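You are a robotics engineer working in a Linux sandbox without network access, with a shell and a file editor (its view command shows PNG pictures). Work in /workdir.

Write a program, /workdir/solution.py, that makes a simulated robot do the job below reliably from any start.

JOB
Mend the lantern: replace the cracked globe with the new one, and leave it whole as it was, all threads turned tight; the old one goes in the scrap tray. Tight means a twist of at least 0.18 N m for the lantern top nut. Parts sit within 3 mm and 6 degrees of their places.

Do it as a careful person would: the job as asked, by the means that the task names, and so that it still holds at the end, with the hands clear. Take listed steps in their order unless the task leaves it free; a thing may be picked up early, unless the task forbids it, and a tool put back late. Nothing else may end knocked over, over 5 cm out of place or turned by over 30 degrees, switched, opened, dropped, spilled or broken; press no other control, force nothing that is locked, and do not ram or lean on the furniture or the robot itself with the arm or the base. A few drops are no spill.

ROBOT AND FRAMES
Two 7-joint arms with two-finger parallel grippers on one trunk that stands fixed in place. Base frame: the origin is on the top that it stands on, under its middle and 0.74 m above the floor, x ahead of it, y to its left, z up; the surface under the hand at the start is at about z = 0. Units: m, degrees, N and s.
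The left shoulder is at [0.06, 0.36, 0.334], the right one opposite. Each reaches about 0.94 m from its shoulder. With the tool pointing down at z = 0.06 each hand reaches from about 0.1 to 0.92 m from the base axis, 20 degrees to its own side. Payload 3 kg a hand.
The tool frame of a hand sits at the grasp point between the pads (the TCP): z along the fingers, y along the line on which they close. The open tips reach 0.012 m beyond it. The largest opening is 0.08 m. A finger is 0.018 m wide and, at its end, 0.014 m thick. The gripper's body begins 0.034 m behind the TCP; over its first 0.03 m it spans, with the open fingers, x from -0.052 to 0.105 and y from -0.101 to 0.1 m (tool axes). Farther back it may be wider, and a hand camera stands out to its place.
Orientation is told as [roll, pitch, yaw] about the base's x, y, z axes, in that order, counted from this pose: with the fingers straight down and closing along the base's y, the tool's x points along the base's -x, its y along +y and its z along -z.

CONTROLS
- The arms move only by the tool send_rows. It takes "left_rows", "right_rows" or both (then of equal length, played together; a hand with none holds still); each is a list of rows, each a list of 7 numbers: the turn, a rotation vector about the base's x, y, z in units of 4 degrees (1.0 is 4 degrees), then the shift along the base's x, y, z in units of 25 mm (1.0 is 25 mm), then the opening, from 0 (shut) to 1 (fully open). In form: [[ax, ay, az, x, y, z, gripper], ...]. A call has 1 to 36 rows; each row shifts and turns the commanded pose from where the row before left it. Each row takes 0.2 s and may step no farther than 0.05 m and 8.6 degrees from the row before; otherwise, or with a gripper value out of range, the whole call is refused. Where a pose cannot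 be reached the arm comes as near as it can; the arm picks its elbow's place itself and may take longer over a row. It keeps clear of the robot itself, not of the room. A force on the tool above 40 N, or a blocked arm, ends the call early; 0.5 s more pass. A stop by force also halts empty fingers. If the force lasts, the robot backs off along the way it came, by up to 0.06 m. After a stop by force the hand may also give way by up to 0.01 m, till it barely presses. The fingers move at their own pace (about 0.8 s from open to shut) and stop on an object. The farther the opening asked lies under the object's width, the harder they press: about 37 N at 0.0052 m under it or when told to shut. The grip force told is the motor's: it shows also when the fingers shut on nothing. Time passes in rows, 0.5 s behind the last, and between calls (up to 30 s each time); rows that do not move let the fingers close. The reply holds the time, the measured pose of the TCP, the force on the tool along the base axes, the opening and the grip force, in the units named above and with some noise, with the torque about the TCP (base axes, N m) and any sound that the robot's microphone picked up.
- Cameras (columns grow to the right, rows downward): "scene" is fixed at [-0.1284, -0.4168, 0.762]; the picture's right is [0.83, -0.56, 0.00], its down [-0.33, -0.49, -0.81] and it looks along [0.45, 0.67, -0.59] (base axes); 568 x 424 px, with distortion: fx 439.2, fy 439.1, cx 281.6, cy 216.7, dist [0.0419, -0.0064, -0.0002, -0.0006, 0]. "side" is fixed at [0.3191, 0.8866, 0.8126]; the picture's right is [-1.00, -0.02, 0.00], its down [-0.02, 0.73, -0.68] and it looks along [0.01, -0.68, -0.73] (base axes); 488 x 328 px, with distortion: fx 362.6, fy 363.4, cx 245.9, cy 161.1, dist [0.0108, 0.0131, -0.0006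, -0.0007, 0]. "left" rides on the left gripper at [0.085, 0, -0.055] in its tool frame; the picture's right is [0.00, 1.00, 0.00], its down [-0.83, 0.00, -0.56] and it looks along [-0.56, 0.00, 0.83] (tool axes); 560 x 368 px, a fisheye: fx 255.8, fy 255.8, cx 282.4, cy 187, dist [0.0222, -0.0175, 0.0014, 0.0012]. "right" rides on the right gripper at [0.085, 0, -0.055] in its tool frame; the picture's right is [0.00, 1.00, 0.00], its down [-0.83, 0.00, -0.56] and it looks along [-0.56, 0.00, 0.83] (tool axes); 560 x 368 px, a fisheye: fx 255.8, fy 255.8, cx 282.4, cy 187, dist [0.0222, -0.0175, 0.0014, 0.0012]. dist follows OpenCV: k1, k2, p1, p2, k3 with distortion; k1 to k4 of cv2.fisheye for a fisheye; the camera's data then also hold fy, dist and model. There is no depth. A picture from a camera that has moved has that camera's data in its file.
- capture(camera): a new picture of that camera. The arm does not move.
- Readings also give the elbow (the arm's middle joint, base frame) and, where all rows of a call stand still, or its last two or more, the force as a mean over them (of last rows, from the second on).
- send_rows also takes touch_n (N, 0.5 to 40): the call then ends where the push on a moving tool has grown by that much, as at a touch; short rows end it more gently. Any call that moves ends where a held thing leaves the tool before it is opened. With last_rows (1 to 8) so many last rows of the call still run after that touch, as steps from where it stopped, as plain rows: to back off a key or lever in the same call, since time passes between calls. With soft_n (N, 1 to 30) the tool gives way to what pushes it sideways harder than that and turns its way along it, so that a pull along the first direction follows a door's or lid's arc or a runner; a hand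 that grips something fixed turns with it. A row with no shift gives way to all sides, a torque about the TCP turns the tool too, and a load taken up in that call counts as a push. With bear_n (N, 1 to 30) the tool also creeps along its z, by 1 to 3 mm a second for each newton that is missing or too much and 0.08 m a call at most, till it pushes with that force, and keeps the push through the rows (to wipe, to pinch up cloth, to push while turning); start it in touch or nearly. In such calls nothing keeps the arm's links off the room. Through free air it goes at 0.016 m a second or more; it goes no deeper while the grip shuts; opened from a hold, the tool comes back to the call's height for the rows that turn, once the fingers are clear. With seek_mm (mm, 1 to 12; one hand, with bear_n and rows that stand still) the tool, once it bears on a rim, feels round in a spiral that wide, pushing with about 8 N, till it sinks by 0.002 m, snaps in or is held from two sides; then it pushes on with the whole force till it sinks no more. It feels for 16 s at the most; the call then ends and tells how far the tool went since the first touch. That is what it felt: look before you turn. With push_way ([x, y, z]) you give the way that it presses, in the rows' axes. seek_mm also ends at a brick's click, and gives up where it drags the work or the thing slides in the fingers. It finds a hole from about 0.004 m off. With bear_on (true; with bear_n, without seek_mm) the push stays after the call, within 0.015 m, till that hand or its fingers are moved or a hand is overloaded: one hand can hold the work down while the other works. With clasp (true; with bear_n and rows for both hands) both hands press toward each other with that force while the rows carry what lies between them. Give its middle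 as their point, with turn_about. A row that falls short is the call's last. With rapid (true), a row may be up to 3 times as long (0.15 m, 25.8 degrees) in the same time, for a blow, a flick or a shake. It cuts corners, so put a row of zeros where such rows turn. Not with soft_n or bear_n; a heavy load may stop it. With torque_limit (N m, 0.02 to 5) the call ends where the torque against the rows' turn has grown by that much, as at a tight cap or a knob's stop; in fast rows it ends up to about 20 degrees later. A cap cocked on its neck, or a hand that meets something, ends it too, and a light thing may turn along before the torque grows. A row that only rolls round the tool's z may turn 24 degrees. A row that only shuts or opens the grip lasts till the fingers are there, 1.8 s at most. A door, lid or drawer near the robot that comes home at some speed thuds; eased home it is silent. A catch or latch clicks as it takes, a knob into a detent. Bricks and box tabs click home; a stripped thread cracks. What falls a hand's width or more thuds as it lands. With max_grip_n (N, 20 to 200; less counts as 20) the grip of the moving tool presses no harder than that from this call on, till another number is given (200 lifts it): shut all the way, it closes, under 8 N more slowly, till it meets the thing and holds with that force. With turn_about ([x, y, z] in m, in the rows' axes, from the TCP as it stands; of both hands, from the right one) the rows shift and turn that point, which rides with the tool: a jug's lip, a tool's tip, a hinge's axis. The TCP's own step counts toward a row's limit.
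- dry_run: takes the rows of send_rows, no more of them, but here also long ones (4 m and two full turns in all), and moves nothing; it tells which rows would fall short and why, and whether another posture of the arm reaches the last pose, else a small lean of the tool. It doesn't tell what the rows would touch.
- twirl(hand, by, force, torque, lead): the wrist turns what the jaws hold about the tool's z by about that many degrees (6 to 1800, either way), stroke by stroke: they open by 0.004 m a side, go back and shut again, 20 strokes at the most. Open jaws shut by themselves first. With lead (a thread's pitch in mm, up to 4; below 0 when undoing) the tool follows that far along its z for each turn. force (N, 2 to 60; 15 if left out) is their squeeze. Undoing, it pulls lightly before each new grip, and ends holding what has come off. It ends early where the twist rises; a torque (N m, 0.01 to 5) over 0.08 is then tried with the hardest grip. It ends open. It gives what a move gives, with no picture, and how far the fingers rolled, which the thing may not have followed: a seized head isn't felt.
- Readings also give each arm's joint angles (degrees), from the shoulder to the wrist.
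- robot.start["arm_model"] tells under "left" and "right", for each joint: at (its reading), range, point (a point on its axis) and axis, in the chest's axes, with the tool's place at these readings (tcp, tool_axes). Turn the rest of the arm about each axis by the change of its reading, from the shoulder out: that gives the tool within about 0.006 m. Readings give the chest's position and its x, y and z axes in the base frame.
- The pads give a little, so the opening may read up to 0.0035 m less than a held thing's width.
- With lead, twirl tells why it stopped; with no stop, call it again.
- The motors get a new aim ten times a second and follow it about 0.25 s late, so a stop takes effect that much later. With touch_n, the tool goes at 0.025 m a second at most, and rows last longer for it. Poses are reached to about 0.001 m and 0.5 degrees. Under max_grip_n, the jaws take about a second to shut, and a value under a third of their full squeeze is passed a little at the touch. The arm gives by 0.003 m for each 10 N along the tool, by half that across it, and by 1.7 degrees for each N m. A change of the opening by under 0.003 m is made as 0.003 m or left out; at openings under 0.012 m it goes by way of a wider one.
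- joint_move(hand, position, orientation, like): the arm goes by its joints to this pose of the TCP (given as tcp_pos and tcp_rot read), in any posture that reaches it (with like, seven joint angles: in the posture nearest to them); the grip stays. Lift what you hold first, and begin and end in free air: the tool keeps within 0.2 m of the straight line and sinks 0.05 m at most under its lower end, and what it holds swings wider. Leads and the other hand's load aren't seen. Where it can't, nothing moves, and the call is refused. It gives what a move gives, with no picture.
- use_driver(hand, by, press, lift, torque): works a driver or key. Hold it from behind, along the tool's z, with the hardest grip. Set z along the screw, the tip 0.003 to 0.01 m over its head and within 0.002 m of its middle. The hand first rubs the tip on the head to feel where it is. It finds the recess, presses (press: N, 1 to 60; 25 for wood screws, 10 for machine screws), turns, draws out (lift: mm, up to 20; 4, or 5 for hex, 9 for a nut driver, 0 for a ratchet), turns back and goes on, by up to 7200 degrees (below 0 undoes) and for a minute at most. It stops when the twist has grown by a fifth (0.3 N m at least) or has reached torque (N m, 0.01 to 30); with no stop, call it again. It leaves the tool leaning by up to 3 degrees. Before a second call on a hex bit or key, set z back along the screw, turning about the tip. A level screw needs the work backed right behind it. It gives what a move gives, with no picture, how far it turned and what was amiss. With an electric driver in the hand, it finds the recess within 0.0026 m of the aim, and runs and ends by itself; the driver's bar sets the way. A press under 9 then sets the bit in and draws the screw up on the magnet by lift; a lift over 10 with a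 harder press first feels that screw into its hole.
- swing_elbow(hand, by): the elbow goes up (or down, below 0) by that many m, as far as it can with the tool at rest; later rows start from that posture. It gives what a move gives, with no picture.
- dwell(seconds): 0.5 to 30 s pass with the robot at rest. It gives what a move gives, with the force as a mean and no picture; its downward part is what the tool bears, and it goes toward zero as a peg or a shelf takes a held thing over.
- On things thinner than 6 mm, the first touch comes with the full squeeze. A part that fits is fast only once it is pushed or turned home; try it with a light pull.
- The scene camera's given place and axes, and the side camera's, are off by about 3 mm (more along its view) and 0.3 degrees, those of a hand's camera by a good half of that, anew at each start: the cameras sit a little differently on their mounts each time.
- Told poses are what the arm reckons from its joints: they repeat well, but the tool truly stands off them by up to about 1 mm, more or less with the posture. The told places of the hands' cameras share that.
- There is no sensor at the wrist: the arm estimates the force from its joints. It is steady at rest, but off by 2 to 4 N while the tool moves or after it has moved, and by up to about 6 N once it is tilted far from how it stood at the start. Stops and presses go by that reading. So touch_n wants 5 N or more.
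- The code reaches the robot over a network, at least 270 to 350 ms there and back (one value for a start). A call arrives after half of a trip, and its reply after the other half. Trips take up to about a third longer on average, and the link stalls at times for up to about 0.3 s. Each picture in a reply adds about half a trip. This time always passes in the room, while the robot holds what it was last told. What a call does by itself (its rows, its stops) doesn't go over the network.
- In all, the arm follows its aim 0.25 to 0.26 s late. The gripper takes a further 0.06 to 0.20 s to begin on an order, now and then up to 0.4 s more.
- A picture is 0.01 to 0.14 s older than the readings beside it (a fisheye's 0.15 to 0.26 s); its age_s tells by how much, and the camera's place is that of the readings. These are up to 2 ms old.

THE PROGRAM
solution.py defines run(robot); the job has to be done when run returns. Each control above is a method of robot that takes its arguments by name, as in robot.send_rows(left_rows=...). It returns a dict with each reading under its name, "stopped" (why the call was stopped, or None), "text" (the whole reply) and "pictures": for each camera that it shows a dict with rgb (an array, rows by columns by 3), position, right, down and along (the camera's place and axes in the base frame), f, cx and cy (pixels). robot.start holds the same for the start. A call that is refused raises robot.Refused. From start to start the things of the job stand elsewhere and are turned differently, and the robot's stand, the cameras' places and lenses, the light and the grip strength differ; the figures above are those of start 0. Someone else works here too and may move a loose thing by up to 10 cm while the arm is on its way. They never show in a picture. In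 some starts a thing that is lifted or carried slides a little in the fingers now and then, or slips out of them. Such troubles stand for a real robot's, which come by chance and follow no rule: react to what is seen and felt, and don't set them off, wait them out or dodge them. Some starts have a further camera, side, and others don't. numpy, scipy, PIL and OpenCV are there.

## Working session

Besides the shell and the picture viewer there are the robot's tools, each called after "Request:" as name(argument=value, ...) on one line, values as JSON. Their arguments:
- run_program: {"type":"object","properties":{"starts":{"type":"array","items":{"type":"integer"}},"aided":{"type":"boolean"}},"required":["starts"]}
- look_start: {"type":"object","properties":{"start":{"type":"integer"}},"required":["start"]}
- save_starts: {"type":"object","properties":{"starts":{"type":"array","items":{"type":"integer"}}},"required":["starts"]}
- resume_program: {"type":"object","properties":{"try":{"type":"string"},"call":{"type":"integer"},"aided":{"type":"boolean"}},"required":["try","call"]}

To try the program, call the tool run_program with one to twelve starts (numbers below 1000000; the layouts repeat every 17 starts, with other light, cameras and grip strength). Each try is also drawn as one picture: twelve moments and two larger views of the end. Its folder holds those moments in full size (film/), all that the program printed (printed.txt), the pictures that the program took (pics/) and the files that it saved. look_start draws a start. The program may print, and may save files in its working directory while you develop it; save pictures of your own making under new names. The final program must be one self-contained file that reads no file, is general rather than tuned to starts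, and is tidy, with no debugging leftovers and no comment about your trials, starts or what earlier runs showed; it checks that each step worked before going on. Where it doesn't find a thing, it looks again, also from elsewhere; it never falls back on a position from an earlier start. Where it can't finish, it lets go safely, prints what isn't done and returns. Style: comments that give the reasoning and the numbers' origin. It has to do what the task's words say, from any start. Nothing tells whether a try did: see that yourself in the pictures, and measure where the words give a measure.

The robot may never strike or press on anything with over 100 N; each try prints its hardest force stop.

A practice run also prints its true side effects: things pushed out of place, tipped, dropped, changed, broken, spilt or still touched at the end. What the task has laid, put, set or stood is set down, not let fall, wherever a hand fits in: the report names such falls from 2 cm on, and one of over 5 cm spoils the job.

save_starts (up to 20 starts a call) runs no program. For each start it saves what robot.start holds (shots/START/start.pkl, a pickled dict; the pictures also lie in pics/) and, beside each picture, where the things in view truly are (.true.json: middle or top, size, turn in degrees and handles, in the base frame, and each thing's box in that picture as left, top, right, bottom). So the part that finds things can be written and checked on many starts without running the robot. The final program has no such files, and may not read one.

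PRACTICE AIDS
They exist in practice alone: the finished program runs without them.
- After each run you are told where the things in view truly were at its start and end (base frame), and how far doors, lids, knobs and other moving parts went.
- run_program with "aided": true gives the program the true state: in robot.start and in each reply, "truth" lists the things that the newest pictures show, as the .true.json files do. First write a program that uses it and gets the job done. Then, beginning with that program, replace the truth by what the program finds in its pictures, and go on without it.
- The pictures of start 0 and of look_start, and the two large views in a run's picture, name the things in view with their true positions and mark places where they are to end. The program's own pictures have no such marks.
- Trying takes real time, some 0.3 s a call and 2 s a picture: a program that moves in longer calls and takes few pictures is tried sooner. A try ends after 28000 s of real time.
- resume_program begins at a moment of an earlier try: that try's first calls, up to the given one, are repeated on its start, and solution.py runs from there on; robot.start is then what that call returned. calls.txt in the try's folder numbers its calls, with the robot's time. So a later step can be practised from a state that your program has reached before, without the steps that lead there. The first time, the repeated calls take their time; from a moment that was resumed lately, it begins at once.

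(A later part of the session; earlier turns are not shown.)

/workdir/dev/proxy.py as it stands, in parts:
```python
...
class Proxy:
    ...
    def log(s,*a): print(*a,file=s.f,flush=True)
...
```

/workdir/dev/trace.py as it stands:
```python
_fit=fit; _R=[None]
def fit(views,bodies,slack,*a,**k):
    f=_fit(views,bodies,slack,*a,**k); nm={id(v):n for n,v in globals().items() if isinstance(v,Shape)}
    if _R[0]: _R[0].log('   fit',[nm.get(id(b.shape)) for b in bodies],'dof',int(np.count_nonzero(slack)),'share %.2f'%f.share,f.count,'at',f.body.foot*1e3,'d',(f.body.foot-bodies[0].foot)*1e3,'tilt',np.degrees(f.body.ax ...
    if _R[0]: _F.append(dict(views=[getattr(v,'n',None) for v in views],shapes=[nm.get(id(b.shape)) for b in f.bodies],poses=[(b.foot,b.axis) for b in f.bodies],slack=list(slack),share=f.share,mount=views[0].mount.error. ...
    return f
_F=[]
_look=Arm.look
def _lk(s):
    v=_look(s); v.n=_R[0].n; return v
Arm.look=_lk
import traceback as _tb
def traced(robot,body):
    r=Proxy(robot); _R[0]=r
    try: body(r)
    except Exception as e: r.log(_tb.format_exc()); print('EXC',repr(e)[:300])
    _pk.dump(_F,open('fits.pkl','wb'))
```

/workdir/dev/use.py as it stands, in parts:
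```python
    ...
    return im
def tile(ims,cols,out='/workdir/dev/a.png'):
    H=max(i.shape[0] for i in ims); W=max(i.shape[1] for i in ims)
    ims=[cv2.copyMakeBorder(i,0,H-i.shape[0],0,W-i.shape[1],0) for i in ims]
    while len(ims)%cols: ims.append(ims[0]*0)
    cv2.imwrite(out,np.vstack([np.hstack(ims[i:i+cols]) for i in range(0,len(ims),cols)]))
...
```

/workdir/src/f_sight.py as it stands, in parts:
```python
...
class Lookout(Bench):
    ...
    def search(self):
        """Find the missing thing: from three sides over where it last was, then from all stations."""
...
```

```bash
cd /workdir && for s in 14; do grep -E "^MZ|^END" runs/018_start$s/log.txt | awk '{printf "%s ", $0; if (NR%2==0) print ""; else printf "| "}' | sed 's/MZ //g; s/hand //g; s/hood [-0-9]* //g' | cut -c1-150; done
```

```text
free+ 0.13 76.2 z 0.2037 Fz -1 nut -114 base -114 | free+ 0.14 82.3 z 0.2038 Fz 1 nut -114 base -114 
free+ 0.08 88.5 z 0.2038 Fz 0 nut -114 base -114 | free+ 0.10 94.2 z 0.2038 Fz -1 nut -114 base -114 
free+ 0.02 100.5 z 0.2038 Fz -0 nut -114 base -114 | free+ -0.12 106.3 z 0.2038 Fz -1 nut -114 base -114 
free+ 0.04 112.1 z 0.2037 Fz 0 nut -114 base -114 | free+ 0.08 118.3 z 0.2037 Fz 0 nut -114 base -114 
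free+ 0.12 124.2 z 0.2037 Fz -0 nut -114 base -114 | free+ 0.13 130.3 z 0.2037 Fz 0 nut -114 base -114 
free+ 0.11 136.2 z 0.2037 Fz 1 nut -114 base -114 | free+ 0.14 142.3 z 0.2036 Fz 0 nut -114 base -114 
free- 0.06 136.3 z 0.2040 Fz 1 nut -114 base -114 | free- -0.06 130.2 z 0.2038 Fz 0 nut -114 base -114 
free- -0.19 124.1 z 0.2039 Fz -0 nut -114 base -114 | free- -0.19 118.2 z 0.2037 Fz -1 nut -114 base -114 
free- -0.16 112.0 z 0.2036 Fz -0 nut -114 base -114 | free- -0.18 106.3 z 0.2036 Fz 0 nut -114 base -114 
free- -0.11 100.0 z 0.2035 Fz -2 nut -114 base -114 | free- -0.10 94.2 z 0.2041 Fz -0 nut -114 base -114 
free- -0.10 88.2 z 0.2038 Fz -2 nut -114 base -114 | free- -0.15 82.0 z 0.2038 Fz 0 nut -114 base -114 
free- -0.14 76.2 z 0.2037 Fz -2 nut -114 base -114 | free- -0.11 70.2 z 0.2036 Fz -0 nut -114 base -114 
free+ -0.11 76.1 z 0.2037 Fz -0 nut -114 base -114 | free+ 0.02 82.5 z 0.2037 Fz -1 nut -114 base -114 
free+ -0.07 88.2 z 0.2037 Fz -0 nut -114 base -114 | free+ -0.03 94.3 z 0.2034 Fz -1 nut -114 base -114 
free+ -0.13 100.1 z 0.2035 Fz -2 nut -114 base -114 | free+ -0.09 106.2 z 0.2038 Fz -1 nut -114 base -114 
free+ -0.08 112.4 z 0.2038 Fz -2 nut -114 base -114 | free+ -0.07 118.1 z 0.2038 Fz -1 nut -114 base -114 
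free+ -0.04 124.1 z 0.2037 Fz -1 nut -114 base -114 | free+ -0.17 130.4 z 0.2038 Fz 0 nut -114 base -114 
free+ -0.12 136.2 z 0.2043 Fz 0 nut -114 base -114 | free+ -0.10 142.4 z 0.2038 Fz 0 nut -114 base -114 
free- -0.10 135.9 z 0.2039 Fz 1 nut -114 base -114 | free- -0.07 130.1 z 0.2038 Fz 1 nut -114 base -114 
free- -0.13 124.3 z 0.2037 Fz 1 nut -114 base -114 | free- -0.14 118.3 z 0.2036 Fz 0 nut -114 base -114 
free- -0.23 112.1 z 0.2044 Fz 0 nut -114 base -114 | free- -0.07 106.3 z 0.2039 Fz -2 nut -114 base -114 
free- -0.04 100.2 z 0.2038 Fz 0 nut -114 base -114 | free- -0.07 94.4 z 0.2037 Fz 0 nut -114 base -114 
free- -0.03 88.1 z 0.2037 Fz 0 nut -114 base -114 | free- -0.06 82.1 z 0.2036 Fz -1 nut -114 base -114 
free- -0.07 76.3 z 0.2045 Fz -2 nut -114 base -114 | free- -0.06 70.2 z 0.2044 Fz -1 nut -114 base -114 
dither -0.05 70.7 z 0.2044 Fz -1 nut -114 base -114 | dither -0.04 70.3 z 0.2044 Fz -1 nut -114 base -114 
dither -0.04 70.7 z 0.2043 Fz -1 nut -114 base -114 | dither -0.01 70.2 z 0.2043 Fz -1 nut -114 base -114 
dither -0.01 70.7 z 0.2042 Fz -1 nut -114 base -114 | dither -0.03 70.2 z 0.2042 Fz -1 nut -114 base -114 
dither -0.04 70.7 z 0.2042 Fz -1 nut -114 base -114 | dither -0.02 70.2 z 0.2041 Fz -1 nut -114 base -114 
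dither -0.01 70.7 z 0.2041 Fz -1 nut -114 base -114 | dither 0.02 70.2 z 0.2040 Fz -1 nut -114 base -114 
dither 0.06 70.7 z 0.2040 Fz -1 nut -114 base -114 | dither 0.02 70.2 z 0.2040 Fz -1 nut -114 base -114 
undo -0.33 75.4 z 0.2026 Fz 16 nut -109 base -112 | undo -0.30 81.3 z 0.2021 Fz 15 nut -106 base -112 
undo -0.39 87.7 z 0.2012 Fz 11 nut -104 base -112 | undo -0.27 93.8 z 0.2008 Fz 10 nut -104 base -112 
undo -0.30 100.0 z 0.2004 Fz 13 nut -104 base -112 | undo -0.14 106.1 z 0.2000 Fz 11 nut -104 base -112 
undo -0.33 111.6 z 0.2000 Fz 11 nut -104 base -112 | undo -0.48 117.5 z 0.2003 Fz 11 nut -99 base -110 
undo -0.26 123.8 z 0.2003 Fz 12 nut -93 base -110 | undo -0.26 130.1 z 0.2004 Fz 14 nut -87 base -110 
undo -0.05 136.1 z 0.2003 Fz 13 nut -81 base -110 | undo -0.13 142.0 z 0.2005 Fz 12 nut -75 base -110 
undo -0.08 148.0 z 0.2006 Fz 13 nut -69 base -109 | undo -0.02 153.8 z 0.2007 Fz 15 nut -63 base -109 
undo -0.05 159.9 z 0.2007 Fz 13 nut -57 base -109 | undo -0.12 166.2 z 0.2008 Fz 14 nut -51 base -109 
undo -0.10 172.1 z 0.2009 Fz 13 nut -45 base -109 | undo -0.15 178.0 z 0.2011 Fz 12 nut -39 base -109 
undo -0.17 -176.1 z 0.2012 Fz 12 nut -33 base -109 | undo -0.19 -169.9 z 0.2012 Fz 12 nut -27 base -109 
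undo -0.20 -163.8 z 0.2013 Fz 16 nut -20 base -108 | undo -0.26 -158.0 z 0.2014 Fz 14 nut -15 base -108 
undo -0.17 -152.0 z 0.2014 Fz 14 nut -9 base -108 | undo -0.23 -146.2 z 0.2015 Fz 16 nut -3 base -108 
undo -0.27 -140.1 z 0.2016 Fz 14 nut 4 base -108 | tight0.2055 -0.02 -145.4 z 0.2064 Fz 21 nut -1 base -109 
tight0.2055 -0.06 -151.6 z 0.2064 Fz 21 nut -7 base -109 | tight0.2055 -0.12 -157.3 z 0.2064 Fz 20 nut -13 base -109 
tight0.2055 -0.11 -163.6 z 0.2064 Fz 21 nut -19 base -110 | tight0.2055 -0.21 -169.6 z 0.2063 Fz 21 nut -25 base -110 
tight0.2055 -0.18 -175.6 z 0.2063 Fz 21 nut -31 base -110 | tight0.2055 -0.17 178.5 z 0.2062 Fz 21 nut -37 base -110 
tight0.2055 -0.18 172.5 z 0.2063 Fz 22 nut -43 base -110 | tight0.2055 -0.12 166.5 z 0.2063 Fz 20 nut -49 base -110 
tight0.2055 0.05 160.6 z 0.2064 Fz 20 nut -55 base -110 | tight0.2055 -0.09 154.4 z 0.2063 Fz 19 nut -61 base -110 
tight0.2055 -0.09 148.6 z 0.2063 Fz 20 nut -67 base -110 | tight0.2055 0.01 142.5 z 0.2063 Fz 21 nut -73 base -110 
tight0.2055 0.02 136.5 z 0.2063 Fz 22 nut -79 base -110 | tight0.2055 0.07 130.8 z 0.2064 Fz 20 nut -85 base -110 
tight0.2055 -0.05 125.0 z 0.2065 Fz 19 nut -90 base -111 | tight0.2055 -0.15 118.7 z 0.2065 Fz 20 nut -97 base -114 
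tight0.2055 0.22 112.9 z 0.2060 Fz 17 nut -102 base -118 | tight0.2055 0.15 106.9 z 0.2060 Fz 17 nut -108 base -118 
tight0.2055 0.38 101.2 z 0.2060 Fz 18 nut -113 base -118 | tight0.2055 0.44 95.3 z 0.2060 Fz 16 nut -118 base -118 
tight0.2055 0.20 89.4 z 0.2059 Fz 17 nut -118 base -118 | tight0.2055 0.06 83.1 z 0.2059 Fz 19 nut -118 base -118 
tight0.2055 -0.01 77.2 z 0.2062 Fz 18 nut -118 base -118 | tight0.2055 -0.19 70.8 z 0.2062 Fz 17 nut -119 base -119 
tight0.2055 -0.36 64.7 z 0.2062 Fz 18 nut -119 base -119 | tight0.2055 -0.09 59.1 z 0.2061 Fz 15 nut -121 base -121 
tight0.2055 0.19 53.4 z 0.2062 Fz 14 nut -123 base -123 | tight0.2055 0.22 47.3 z 0.2061 Fz 17 nut -124 base -123 
tight0.2055 0.04 41.0 z 0.2060 Fz 17 nut -124 base -123 | tight0.2055 -0.02 35.0 z 0.2060 Fz 16 nut -124 base -123 
tight0.2055 0.06 28.7 z 0.2061 Fz 15 nut -124 base -124 | tight0.2055 0.04 22.8 z 0.2062 Fz 16 nut -124 base -124 
tight0.2055 0.12 16.9 z 0.2061 Fz 15 nut -127 base -127 | tight0.2055 0.48 11.3 z 0.2061 Fz 16 nut -129 base -129 
tight0.2055 0.55 5.4 z 0.2059 Fz 18 nut -129 base -129 | tight0.2055 0.47 -0.6 z 0.2060 Fz 17 nut -132 base -132 
tight0.2055 0.29 -7.1 z 0.2060 Fz 17 nut -135 base -135 | tight0.2055 -0.02 -13.3 z 0.2060 Fz 15 nut -135 base -135 
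tight0.2055 0.18 -19.0 z 0.2063 Fz 16 nut -135 base -135 | END nut -135 base -135 
undo 0.08 76.0 z 0.2008 Fz 17 nut -135 base -135 | undo -0.36 81.1 z 0.2002 Fz 13 nut -135 base -135 
undo -0.43 87.0 z 0.2002 Fz 13 nut -131 base -135 | undo -0.40 93.2 z 0.2002 Fz 14 nut -125 base -135 
undo -0.40 99.1 z 0.2002 Fz 13 nut -119 base -134 | undo -0.22 105.5 z 0.2002 Fz 12 nut -112 base -134 
undo -0.17 111.6 z 0.2002 Fz 13 nut -106 base -134 | undo -0.14 117.8 z 0.2002 Fz 14 nut -100 base -134 
undo -0.15 123.8 z 0.2002 Fz 15 nut -94 base -134 | undo -0.15 129.6 z 0.2003 Fz 16 nut -88 base -134 
undo -0.21 135.6 z 0.2003 Fz 16 nut -82 base -134 | undo -0.19 141.6 z 0.2004 Fz 15 nut -76 base -134 
undo -0.18 147.6 z 0.2006 Fz 15 nut -70 base -134 | undo -0.20 153.5 z 0.2006 Fz 15 nut -64 base -134 
undo -0.20 159.8 z 0.2007 Fz 15 nut -57 base -134 | undo -0.14 165.6 z 0.2008 Fz 15 nut -52 base -134 
undo -0.28 171.5 z 0.2008 Fz 18 nut -46 base -134 | undo -0.23 177.8 z 0.2008 Fz 17 nut -39 base -134 
undo -0.14 -176.4 z 0.2009 Fz 16 nut -33 base -134 | undo -0.20 -170.5 z 0.2009 Fz 18 nut -27 base -134 
undo -0.22 -164.4 z 0.2009 Fz 18 nut -21 base -134 | undo -0.15 -158.2 z 0.2013 Fz 20 nut -15 base -134 
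tight0.2035 -0.10 -147.1 z 0.2041 Fz 21 nut -20 base -134 | tight0.2035 -0.03 -152.8 z 0.2040 Fz 18 nut -26 base -134 
tight0.2035 -0.13 -158.9 z 0.2039 Fz 17 nut -32 base -134 | tight0.2035 -0.14 -165.1 z 0.2039 Fz 18 nut -38 base -134 
tight0.2035 -0.15 -171.0 z 0.2039 Fz 18 nut -44 base -133 | tight0.2035 -0.20 -176.9 z 0.2038 Fz 17 nut -50 base -133 
tight0.2035 -0.27 177.0 z 0.2039 Fz 16 nut -56 base -134 | tight0.2035 -0.15 171.1 z 0.2038 Fz 18 nut -61 base -134 
tight0.2035 0.00 164.9 z 0.2035 Fz 16 nut -67 base -134 | tight0.2035 -0.02 159.2 z 0.2036 Fz 16 nut -73 base -134 
tight0.2035 -0.07 153.1 z 0.2039 Fz 16 nut -79 base -133 | tight0.2035 -0.19 147.2 z 0.2038 Fz 17 nut -85 base -133 
tight0.2035 -0.19 141.2 z 0.2038 Fz 19 nut -91 base -133 | tight0.2035 -0.16 135.2 z 0.2037 Fz 17 nut -97 base -134 
tight0.2035 -0.17 129.1 z 0.2030 Fz 15 nut -102 base -134 | tight0.2035 -0.17 123.1 z 0.2025 Fz 14 nut -106 base -134 
tight0.2035 -0.10 117.0 z 0.2015 Fz 12 nut -106 base -134 | tight0.2035 0.01 111.2 z 0.2010 Fz 9 nut -106 base -134 
tight0.2035 0.00 105.5 z 0.2009 Fz 8 nut -111 base -136 | tight0.2035 0.07 99.2 z 0.2002 Fz 7 nut -117 base -140 
tight0.2035 0.12 93.6 z 0.2001 Fz 7 nut -122 base -140 | tight0.2035 0.15 87.6 z 0.2001 Fz 8 nut -128 base -140 
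tight0.2035 0.28 81.8 z 0.2001 Fz 5 nut -133 base -140 | tight0.2035 0.26 75.8 z 0.2000 Fz 6 nut -139 base -140 
tight0.2035 0.04 69.5 z 0.2001 Fz 6 nut -144 base -144 | tight0.2035 -0.11 63.4 z 0.2002 Fz 4 nut -150 base -150 
tight0.2035 0.23 58.0 z 0.2002 Fz 5 nut -150 base -150 | tight0.2035 0.12 51.6 z 0.2002 Fz 5 nut -150 base -150 
tight0.2035 -0.02 45.2 z 0.2002 Fz 5 nut -150 base -150 | tight0.2035 -0.09 39.5 z 0.2002 Fz 5 nut -150 base -150 
tight0.2035 -0.24 32.9 z 0.2002 Fz 7 nut -150 base -150 | tight0.2035 0.22 27.5 z 0.2003 Fz 6 nut -151 base -151 
tight0.2035 -0.07 21.7 z 0.2002 Fz 6 nut -156 base -156 | tight0.2035 0.10 15.8 z 0.2002 Fz 8 nut -162 base -162 
tight0.2035 0.06 9.6 z 0.2003 Fz 6 nut -167 base -167 | tight0.2035 0.14 3.4 z 0.2002 Fz 8 nut -174 base -173 
tight0.2035 0.15 -2.4 z 0.2002 Fz 7 nut -179 base -179 | tight0.2035 0.33 -8.3 z 0.2001 Fz 9 nut 175 base 175 
tight0.2035 0.28 -14.6 z 0.2001 Fz 7 nut 169 base 169 | tight0.2035 0.25 -20.4 z 0.1998 Fz 8 nut 163 base 163 
END nut 161 base 161 | undo -0.39 74.6 z 0.2014 Fz 14 nut 161 base 161 
undo -0.25 80.5 z 0.2006 Fz 11 nut 161 base 161 | undo -0.22 86.4 z 0.2002 Fz 9 nut 161 base 161 
undo -0.67 91.9 z 0.2002 Fz 10 nut 164 base 162 | undo -0.60 97.9 z 0.2002 Fz 11 nut 169 base 162 
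undo -0.55 104.0 z 0.2002 Fz 11 nut 175 base 163 | undo -0.46 110.0 z 0.2003 Fz 13 nut -180 base 164 
undo -0.32 116.3 z 0.2003 Fz 12 nut -173 base 164 | undo -0.19 122.5 z 0.2004 Fz 11 nut -167 base 164 
undo -0.12 128.6 z 0.2002 Fz 13 nut -161 base 164 | undo -0.28 134.4 z 0.2001 Fz 12 nut -155 base 164 
undo -0.15 140.7 z 0.2003 Fz 14 nut -149 base 164 | undo -0.17 146.4 z 0.2004 Fz 14 nut -143 base 164 
undo -0.15 152.5 z 0.2006 Fz 15 nut -137 base 164 | undo -0.08 158.6 z 0.2007 Fz 16 nut -131 base 164 
undo -0.18 164.5 z 0.2008 Fz 14 nut -125 base 164 | undo -0.17 170.7 z 0.2010 Fz 15 nut -119 base 164 
undo -0.19 176.6 z 0.2010 Fz 15 nut -113 base 164 | undo -0.30 -177.5 z 0.2012 Fz 15 nut -107 base 164 
undo -0.16 -171.6 z 0.2012 Fz 15 nut -101 base 164 | undo -0.15 -165.6 z 0.2014 Fz 16 nut -95 base 164 
undo -0.07 -159.4 z 0.2014 Fz 15 nut -88 base 164 | tight0.2020 -0.15 -147.2 z 0.2024 Fz 17 nut -98 base 164 
tight0.2020 -0.14 -153.2 z 0.2022 Fz 17 nut -104 base 164 | tight0.2020 -0.21 -159.3 z 0.2022 Fz 19 nut -110 base 164 
tight0.2020 -0.11 -165.3 z 0.2024 Fz 17 nut -117 base 164 | tight0.2020 -0.16 -171.2 z 0.2023 Fz 17 nut -123 base 163 
tight0.2020 -0.03 -177.3 z 0.2023 Fz 18 nut -129 base 163 | tight0.2020 -0.01 176.6 z 0.2021 Fz 14 nut -135 base 163 
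tight0.2020 -0.09 170.7 z 0.2021 Fz 16 nut -141 base 163 | tight0.2020 0.04 164.5 z 0.2022 Fz 16 nut -147 base 163 
tight0.2020 0.04 158.8 z 0.2022 Fz 15 nut -153 base 163 | tight0.2020 0.05 152.7 z 0.2020 Fz 16 nut -159 base 163 
tight0.2020 0.02 146.9 z 0.2021 Fz 14 nut -165 base 163 | tight0.2020 0.04 140.8 z 0.2016 Fz 12 nut -171 base 163 
tight0.2020 0.02 135.2 z 0.2013 Fz 12 nut -177 base 160 | tight0.2020 0.01 129.4 z 0.2012 Fz 14 nut 178 base 160 
tight0.2020 -0.07 123.2 z 0.2007 Fz 14 nut 174 base 159 | tight0.2020 -0.02 117.0 z 0.2002 Fz 11 nut 173 base 158 
tight0.2020 0.08 110.8 z 0.2002 Fz 14 nut 173 base 158 | tight0.2020 -0.07 104.9 z 0.2003 Fz 14 nut 173 base 158 
tight0.2020 0.07 99.0 z 0.2000 Fz 10 nut 170 base 155 | tight0.2020 0.22 93.5 z 0.2000 Fz 10 nut 166 base 155 
tight0.2020 0.35 87.7 z 0.2002 Fz 11 nut 161 base 155 | tight0.2020 0.33 81.3 z 0.2002 Fz 12 nut 155 base 154 
tight0.2020 0.36 75.6 z 0.2000 Fz 9 nut 151 base 151 | tight0.2020 0.24 69.5 z 0.2000 Fz 11 nut 151 base 151 
tight0.2020 0.08 63.2 z 0.2002 Fz 9 nut 150 base 151 | tight0.2020 0.00 57.2 z 0.2000 Fz 9 nut 148 base 148 
tight0.2020 -0.02 51.1 z 0.1999 Fz 9 nut 148 base 148 | tight0.2020 -0.10 44.8 z 0.1999 Fz 10 nut 148 base 148 
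tight0.2020 0.00 39.2 z 0.2002 Fz 10 nut 147 base 147 | tight0.2020 0.18 33.5 z 0.2001 Fz 10 nut 144 base 144 
tight0.2020 0.09 27.4 z 0.2001 Fz 11 nut 139 base 139 | tight0.2020 0.16 21.3 z 0.2001 Fz 10 nut 138 base 138 
tight0.2020 0.17 15.3 z 0.2003 Fz 10 nut 135 base 135 | tight0.2020 0.17 9.3 z 0.2002 Fz 8 nut 134 base 134 
tight0.2020 0.08 2.9 z 0.2004 Fz 9 nut 133 base 133 | tight0.2020 -0.15 -3.1 z 0.1994 Fz 0 nut 122 base 122 
tight0.2020 -0.07 -8.9 z 0.1996 Fz 1 nut 122 base 122 | tight0.2020 0.13 -14.8 z 0.1999 Fz 1 nut 122 base 122 
tight0.2020 0.13 -20.8 z 0.2000 Fz 0 nut 122 base 122 | END nut 122 base 122 
```

```bash
cd /workdir && cat > dev/t10.py <<'EOF'
import re,sys,numpy as np
import matplotlib; matplotlib.use('Agg')
import matplotlib.pyplot as P
runs=sys.argv[1:]; fig,A=P.subplots(4,len(runs),figsize=(6.2*len(runs),11),sharex='col',squeeze=False)
for k,run in enumerate(runs):
    L=open(f'/workdir/runs/{run}/log.txt').read().split('\n'); R=[]; tags=[]
    for a,l in zip(L,L[1:]):
        m=re.match(r'MZ (\S+) (\S+) hand (\S+) z (\S+) Fz (\S+) nut (\S+) hood (\S+) base (\S+)',l)
        if m and m[1][:4] not in('free','dith'):
            w=float(re.search(r' w (\S+)',a)[1]); F=eval(re.search(r' F (\[.*?\])',a)[1]); R.append([*map(float,m.groups()[1:]),w,np.hypot(F[0],F[1])]); tags.append(m[1])
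    R=np.array(R); rel=(R[:,4]-R[:,6]+60)%360-60; base=np.degrees(np.unwrap(np.radians(R[:,6]))); 
    A[0,k].plot(R[:,0],'.-'); A[0,k].set_title(run+' Mz'); A[1,k].plot(R[:,7]*1e3,'.-'); A[1,k].set_title('width')
    A[2,k].plot(rel,label='nut-base'); A[2,k].plot(base-base[0],label='base'); A[2,k].legend(); A[3,k].plot(R[:,3],label='Fz'); A[3,k].plot(R[:,8],label='Fxy'); A[3,k].plot((R[:,2]-.2)*1e3,label='z-200'); A[3,k].legend()
    for a in A[:,k]:
        a.grid()
        for i in range(1,len(tags)):
            if tags[i]!=tags[i-1]: a.axvline(i-.5,color='k')
P.tight_layout(); P.savefig('/workdir/dev/a.png',dpi=95)
EOF
python3 dev/t10.py 018_start3 018_start14 018_start5
```

```text
Traceback (most recent call last):
  File "/workdir/dev/t10.py", line 2, in <module>
    import matplotlib; matplotlib.use('Agg')
    ^^^^^^^^^^^^^^^^^
ModuleNotFoundError: No module named 'matplotlib'
```

```bash
cd /workdir && ls -la . src dev && wc -l src/*.py && cat dev/build.sh && cat src/a_geo.py
```

```text
.:
total 96
drwxr-xr-x  9 agent agent  4096 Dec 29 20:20 .
drwxr-xr-x 22 root  root   4096 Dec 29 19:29 ..
drwxr-xr-x  2 agent agent  4096 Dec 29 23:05 __pycache__
drwxr-xr-x  3 agent agent  4096 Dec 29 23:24 dev
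drwxr-xr-x  2 agent agent  4096 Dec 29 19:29 pics
drwxr-xr-x 40 agent agent  4096 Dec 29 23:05 runs
drwxr-xr-x 27 agent agent  4096 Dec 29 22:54 shots
-rw-r--r--  1 agent agent 59782 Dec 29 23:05 solution.py
drwxr-xr-x  2 agent agent  4096 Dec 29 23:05 src
drwxr-xr-x  3 agent agent  4096 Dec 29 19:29 start0

dev:
total 11412
drwxr-xr-x 3 agent agent    4096 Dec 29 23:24 .
drwxr-xr-x 9 agent agent    4096 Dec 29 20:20 ..
-rw-r--r-- 1 agent agent 2916033 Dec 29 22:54 a.png
-rw-r--r-- 1 agent agent    1489 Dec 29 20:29 armmodel.py
-rw-r--r-- 1 agent agent 2359149 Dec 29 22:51 b.png
-rwxr-xr-x 1 agent agent     436 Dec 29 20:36 build.sh
-rw-r--r-- 1 agent agent    1610 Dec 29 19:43 cam.py
-rw-r--r-- 1 agent agent    1330 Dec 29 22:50 data.py
-rw-r--r-- 1 agent agent    1297 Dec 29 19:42 e1.py
-rw-r--r-- 1 agent agent    1239 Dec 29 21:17 e10.py
-rw-r--r-- 1 agent agent     761 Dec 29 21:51 e11.py
-rw-r--r-- 1 agent agent    1350 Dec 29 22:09 e12.py
-rw-r--r-- 1 agent agent    1398 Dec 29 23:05 e13.py
-rw-r--r-- 1 agent agent    1200 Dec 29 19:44 e2.py
-rw-r--r-- 1 agent agent     894 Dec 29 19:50 e3.py
-rw-r--r-- 1 agent agent    1918 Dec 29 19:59 e4.py
-rw-r--r-- 1 agent agent    1784 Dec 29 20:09 e5.py
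-rw-r--r-- 1 agent agent     824 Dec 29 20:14 e6.py
-rw-r--r-- 1 agent agent     802 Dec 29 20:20 e7.py
-rw-r--r-- 1 agent agent    1623 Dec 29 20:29 e8.py
-rw-r--r-- 1 agent agent    3112 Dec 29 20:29 e8x.py
-rw-r--r-- 1 agent agent     862 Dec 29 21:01 e9.py
-rw-r--r-- 1 agent agent    9008 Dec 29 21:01 f_job_old.py
-rw-r--r-- 1 agent agent    1537 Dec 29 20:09 kin.py
-rw-r--r-- 1 agent agent    3172 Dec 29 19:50 lib0.py
-rw-r--r-- 1 agent agent 3202979 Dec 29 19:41 m1.png
-rw-r--r-- 1 agent agent 3023412 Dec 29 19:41 m2.png
-rw-r--r-- 1 agent agent     970 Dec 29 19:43 mont.py
-rw-r--r-- 1 agent agent     538 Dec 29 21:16 moves.py
-rw-r--r-- 1 agent agent     431 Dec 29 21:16 nutlog.py
-rw-r--r-- 1 agent agent    2058 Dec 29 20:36 proxy.py
-rw-r--r-- 1 agent agent     696 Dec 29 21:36 short.py
drwxr-xr-x 2 agent agent    4096 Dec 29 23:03 src_old
-rw-r--r-- 1 agent agent     146 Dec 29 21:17 st.py
-rw-r--r-- 1 agent agent     729 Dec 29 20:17 t1.py
-rw-r--r-- 1 agent agent    1284 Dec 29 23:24 t10.py
-rw-r--r-- 1 agent agent    1322 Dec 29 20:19 t2.py
-rw-r--r-- 1 agent agent     645 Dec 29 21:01 t3.py
-rw-r--r-- 1 agent agent     490 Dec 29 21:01 t4.py
-rw-r--r-- 1 agent agent    1432 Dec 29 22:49 t5.py
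-rw-r--r-- 1 agent agent     740 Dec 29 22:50 t6.py
-rw-r--r-- 1 agent agent    1425 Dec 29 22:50 t7.py
-rw-r--r-- 1 agent agent    2528 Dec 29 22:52 t8.py
-rw-r--r-- 1 agent agent    1185 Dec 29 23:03 t9.py
-rw-r--r-- 1 agent agent    1021 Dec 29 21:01 trace.py
-rw-r--r-- 1 agent agent    2890 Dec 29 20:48 use.py

src:
total 72
drwxr-xr-x 2 agent agent  4096 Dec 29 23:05 .
drwxr-xr-x 9 agent agent  4096 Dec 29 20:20 ..
-rw-r--r-- 1 agent agent  6485 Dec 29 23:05 a_geo.py
-rw-r--r-- 1 agent agent 12031 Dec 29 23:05 b_vision.py
-rw-r--r-- 1 agent agent  8055 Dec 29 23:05 c_search.py
-rw-r--r-- 1 agent agent 10704 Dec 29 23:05 d_arm.py
-rw-r--r-- 1 agent agent  9658 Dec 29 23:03 e_bench.py
-rw-r--r-- 1 agent agent  8360 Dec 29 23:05 f_sight.py
  155 src/a_geo.py
  234 src/b_vision.py
  151 src/c_search.py
  210 src/d_arm.py
  169 src/e_bench.py
  163 src/f_sight.py
 1082 total
#!/bin/bash
# build.sh            -> final solution ; build.sh x.py -> sources + proxy + experiment
cd /workdir; first=1; : > solution.py
for f in src/[a-y]_*.py; do [ $first = 1 ] || printf '\n\n' >> solution.py; first=0; cat $f >> solution.py; done
if [ -n "$1" ]; then printf '\n\n' >> solution.py; cat dev/proxy.py dev/trace.py >> solution.py; for x in "$@"; do cat dev/$x >> solution.py; done; fi
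python3 -m py_compile solution.py
import cv2
import numpy as np
from scipy import ndimage
from scipy.spatial.transform import Rotation

MM = 0.001
UP = np.array([0.0, 0.0, 1.0])
FINGERS_DOWN = np.diag([-1.0, 1.0, -1.0])   # the tool's axes at roll = pitch = yaw = 0


def turn(vector):
    """The rotation matrix of a rotation vector (radians)."""
    return cv2.Rodrigues(np.asarray(vector, float))[0]


def turn_between(start, end):
    """The rotation vector (radians, base axes) that takes one set of axes to another."""
    return Rotation.from_matrix(end @ start.T).as_rotvec()


def unit(vector):
    return vector / max(np.linalg.norm(vector), 1e-12)


def level(heading):
    """The level unit vector with this heading (degrees from the base's x)."""
    return np.array([np.cos(np.radians(heading)), np.sin(np.radians(heading)), 0.0])


def heading_of(vector):
    return np.degrees(np.arctan2(vector[1], vector[0]))


def degrees_between(a, b):
    return np.degrees(np.arccos(np.clip(unit(a) @ unit(b), -1, 1)))


def tool_axes(heading, slant=0.0):
    """Fingers down and the hand camera facing the heading; a slant leans the back of the
    hand that way, which brings the camera over the TCP (straight above it at 57 degrees)."""
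    return turn(np.radians(heading) * UP) @ turn([0, np.radians(slant), 0]) @ FINGERS_DOWN


def axes_along(axis):
    """Any right-handed axes whose z is the given one."""
    x = unit(np.cross([0.0, 1.0, 0.0] if abs(axis[1]) < 0.9 else UP, axis))
    return np.column_stack([x, np.cross(axis, x), axis])


class Shape:
    """A solid of revolution. Sizes are given in mm as (radius, height over its foot).

    outline: its outer profile, bottom to top.  rims: circles that show as sharp edges.
    walls: (radius, from, to) of cylinders whose outline shows.  lines: circles that show
    as a thin pale line (the end of a glass tube).  bore: the radius of a hollow middle.
    """

    def __init__(self, outline, rims=(), walls=(), lines=(), bore=0.0, clear=False):
        self.r, self.z = np.array(outline, float).T * MM
        self.z = self.z + 1e-7 * np.arange(len(self.z))   # np.interp wants rising heights
        self.rims, self.walls, self.lines = (np.array(x, float) * MM for x in (rims, walls, lines))
        self.bore, self.clear = bore * MM, clear
        self.radius, self.height = self.r.max(), self.z[-1]

    def radius_at(self, z):
        return np.interp(z, self.z, self.r, left=-1.0, right=-1.0)


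class Body:
    """A shape at a place: the middle of its foot, and its axis."""

    def __init__(self, shape, foot, axis=UP):
        self.shape, self.foot, self.axis = shape, np.array(foot, float), unit(np.array(axis, float))

    def at(self, height):
        return self.foot + height * self.axis

    @property
    def middle(self):
        return self.at(self.shape.height / 2)

    @property
    def lean(self):
        return degrees_between(self.axis, UP)

    @property
    def lying(self):
        return self.lean > 45

    def shifted(self, shift):
        return Body(self.shape, self.foot + shift, self.axis)

    def seen_from(self, origin, axes):
        return Body(self.shape, axes.T @ (self.foot - origin), axes.T @ self.axis)

    def carried_to(self, origin, axes):
        return Body(self.shape, origin + axes @ self.foot, axes @ self.axis)

    def cylindrical(self, points):
        offset = points - self.foot
        z = offset @ self.axis
        return np.sqrt(np.maximum((offset * offset).sum(-1) - z * z, 0)), z

    def gap(self, points):
        """The distance from these points to the body's outer hull; 0 inside it."""
        r, z = self.cylindrical(points)
        heights = np.union1d(self.shape.z, np.arange(0, self.shape.height, 3 * MM))
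        beside = np.maximum(r[..., None] - self.shape.radius_at(heights), 0)
        return np.hypot(beside, z[..., None] - heights).min(-1)

    def hull(self):
        """Points round the body's outer profile."""
        a = np.linspace(0, 2 * np.pi, 10, False)
        rings = [np.column_stack([r * np.cos(a), r * np.sin(a), 0 * a + z]) for r, z in zip(self.shape.r, self.shape.z)]
        return self.foot + np.concatenate(rings) @ axes_along(self.axis).T


# The parts' sizes, measured in close pictures taken with the hand camera from many sides.
NUT = Shape([(12.85, 0), (12.85, 12.6), (12, 13)], walls=[(13, 1, 12)],
            rims=[(12.85, 0.1), (13, 12.6), (4.4, 13)])
HOOD = Shape([(43.9, 0), (43.9, 2.1), (15.9, 11), (15.9, 24.4), (15, 25)], walls=[(16, 13, 24)],
             rims=[(43.9, 2.1), (15.9, 11), (16.1, 24.4), (3.45, 25.1)])
RING = Shape([(24.5, 0), (24.5, 6), (29, 6), (29, 9), (22, 9), (22, 21)], walls=[(22, 10, 20)],
             rims=[(29, 9.2), (22, 21.2), (3.4, 21.2)])
NEW_GLOBE = Shape([(28, 0), (28, 70)], lines=[(26.9, 70.2)], bore=25.5, clear=True)
LYING_GLOBE = Shape([(28, 0), (28, 70)], lines=[(26.9, 0), (26.9, 70)], walls=[(28, 4, 66)], clear=True)
OLD_GLOBE = Shape([(28, 0), (28, 70)], rims=[(28, 70), (25.7, 70)], walls=[(28, 8, 68)], bore=25.5)
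BASE = Shape([(60.5, 0), (60.5, 34.4), (50.5, 47.5), (13, 56), (13, 73), (34.3, 73), (34.3, 83), (3, 83), (3, 197)],
             rims=[(60.6, 34.4), (50.5, 47.6), (34.4, 83.2), (31.1, 83)], walls=[(3, 150, 195)])
TRAY = Shape([(100, 0), (100, 30)], clear=True)   # the circle round it; it hides nothing
ROD_TOP = BASE.height
TRAY_FLOOR = 4 * MM


class Part:
    """A part of the lantern: its shape, the height of its foot in the whole lantern, and how it
    is held: the TCP's height over its foot and its width there (all mm), the hand's slant
    (degrees) and the most that the fingers may squeeze (N; 200 is no limit)."""

    def __init__(self, shape, seat, grip, width, slant=0.0, force=200):
        self.shape, self.seat, self.grip, self.width = shape, seat * MM, grip * MM, width * MM
        self.slant, self.force = slant, force


# The fingertips, 12 mm beyond the TCP, stay some 2 mm over whatever lies under them. The ring is
# held a little higher, or the rod would meet the palm. The rod stands 50 mm out of a globe, so
# a globe is held at a slant that lets the rod pass the palm, and, being glass, gently.
PARTS = {
    "nut": Part(NUT, 187, 13.7, 25),
    "hood": Part(HOOD, 162, 25.2, 32),
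    "ring": Part(RING, 141, 24.5, 44),
    "old globe": Part(OLD_GLOBE, 77, 58, 56, slant=45, force=20),
    "new globe": Part(NEW_GLOBE, 77, 58, 56, slant=45, force=20),
}
MENDED = ["new globe", "ring", "hood", "nut"]   # bottom to top, as the leaflet lists them
```

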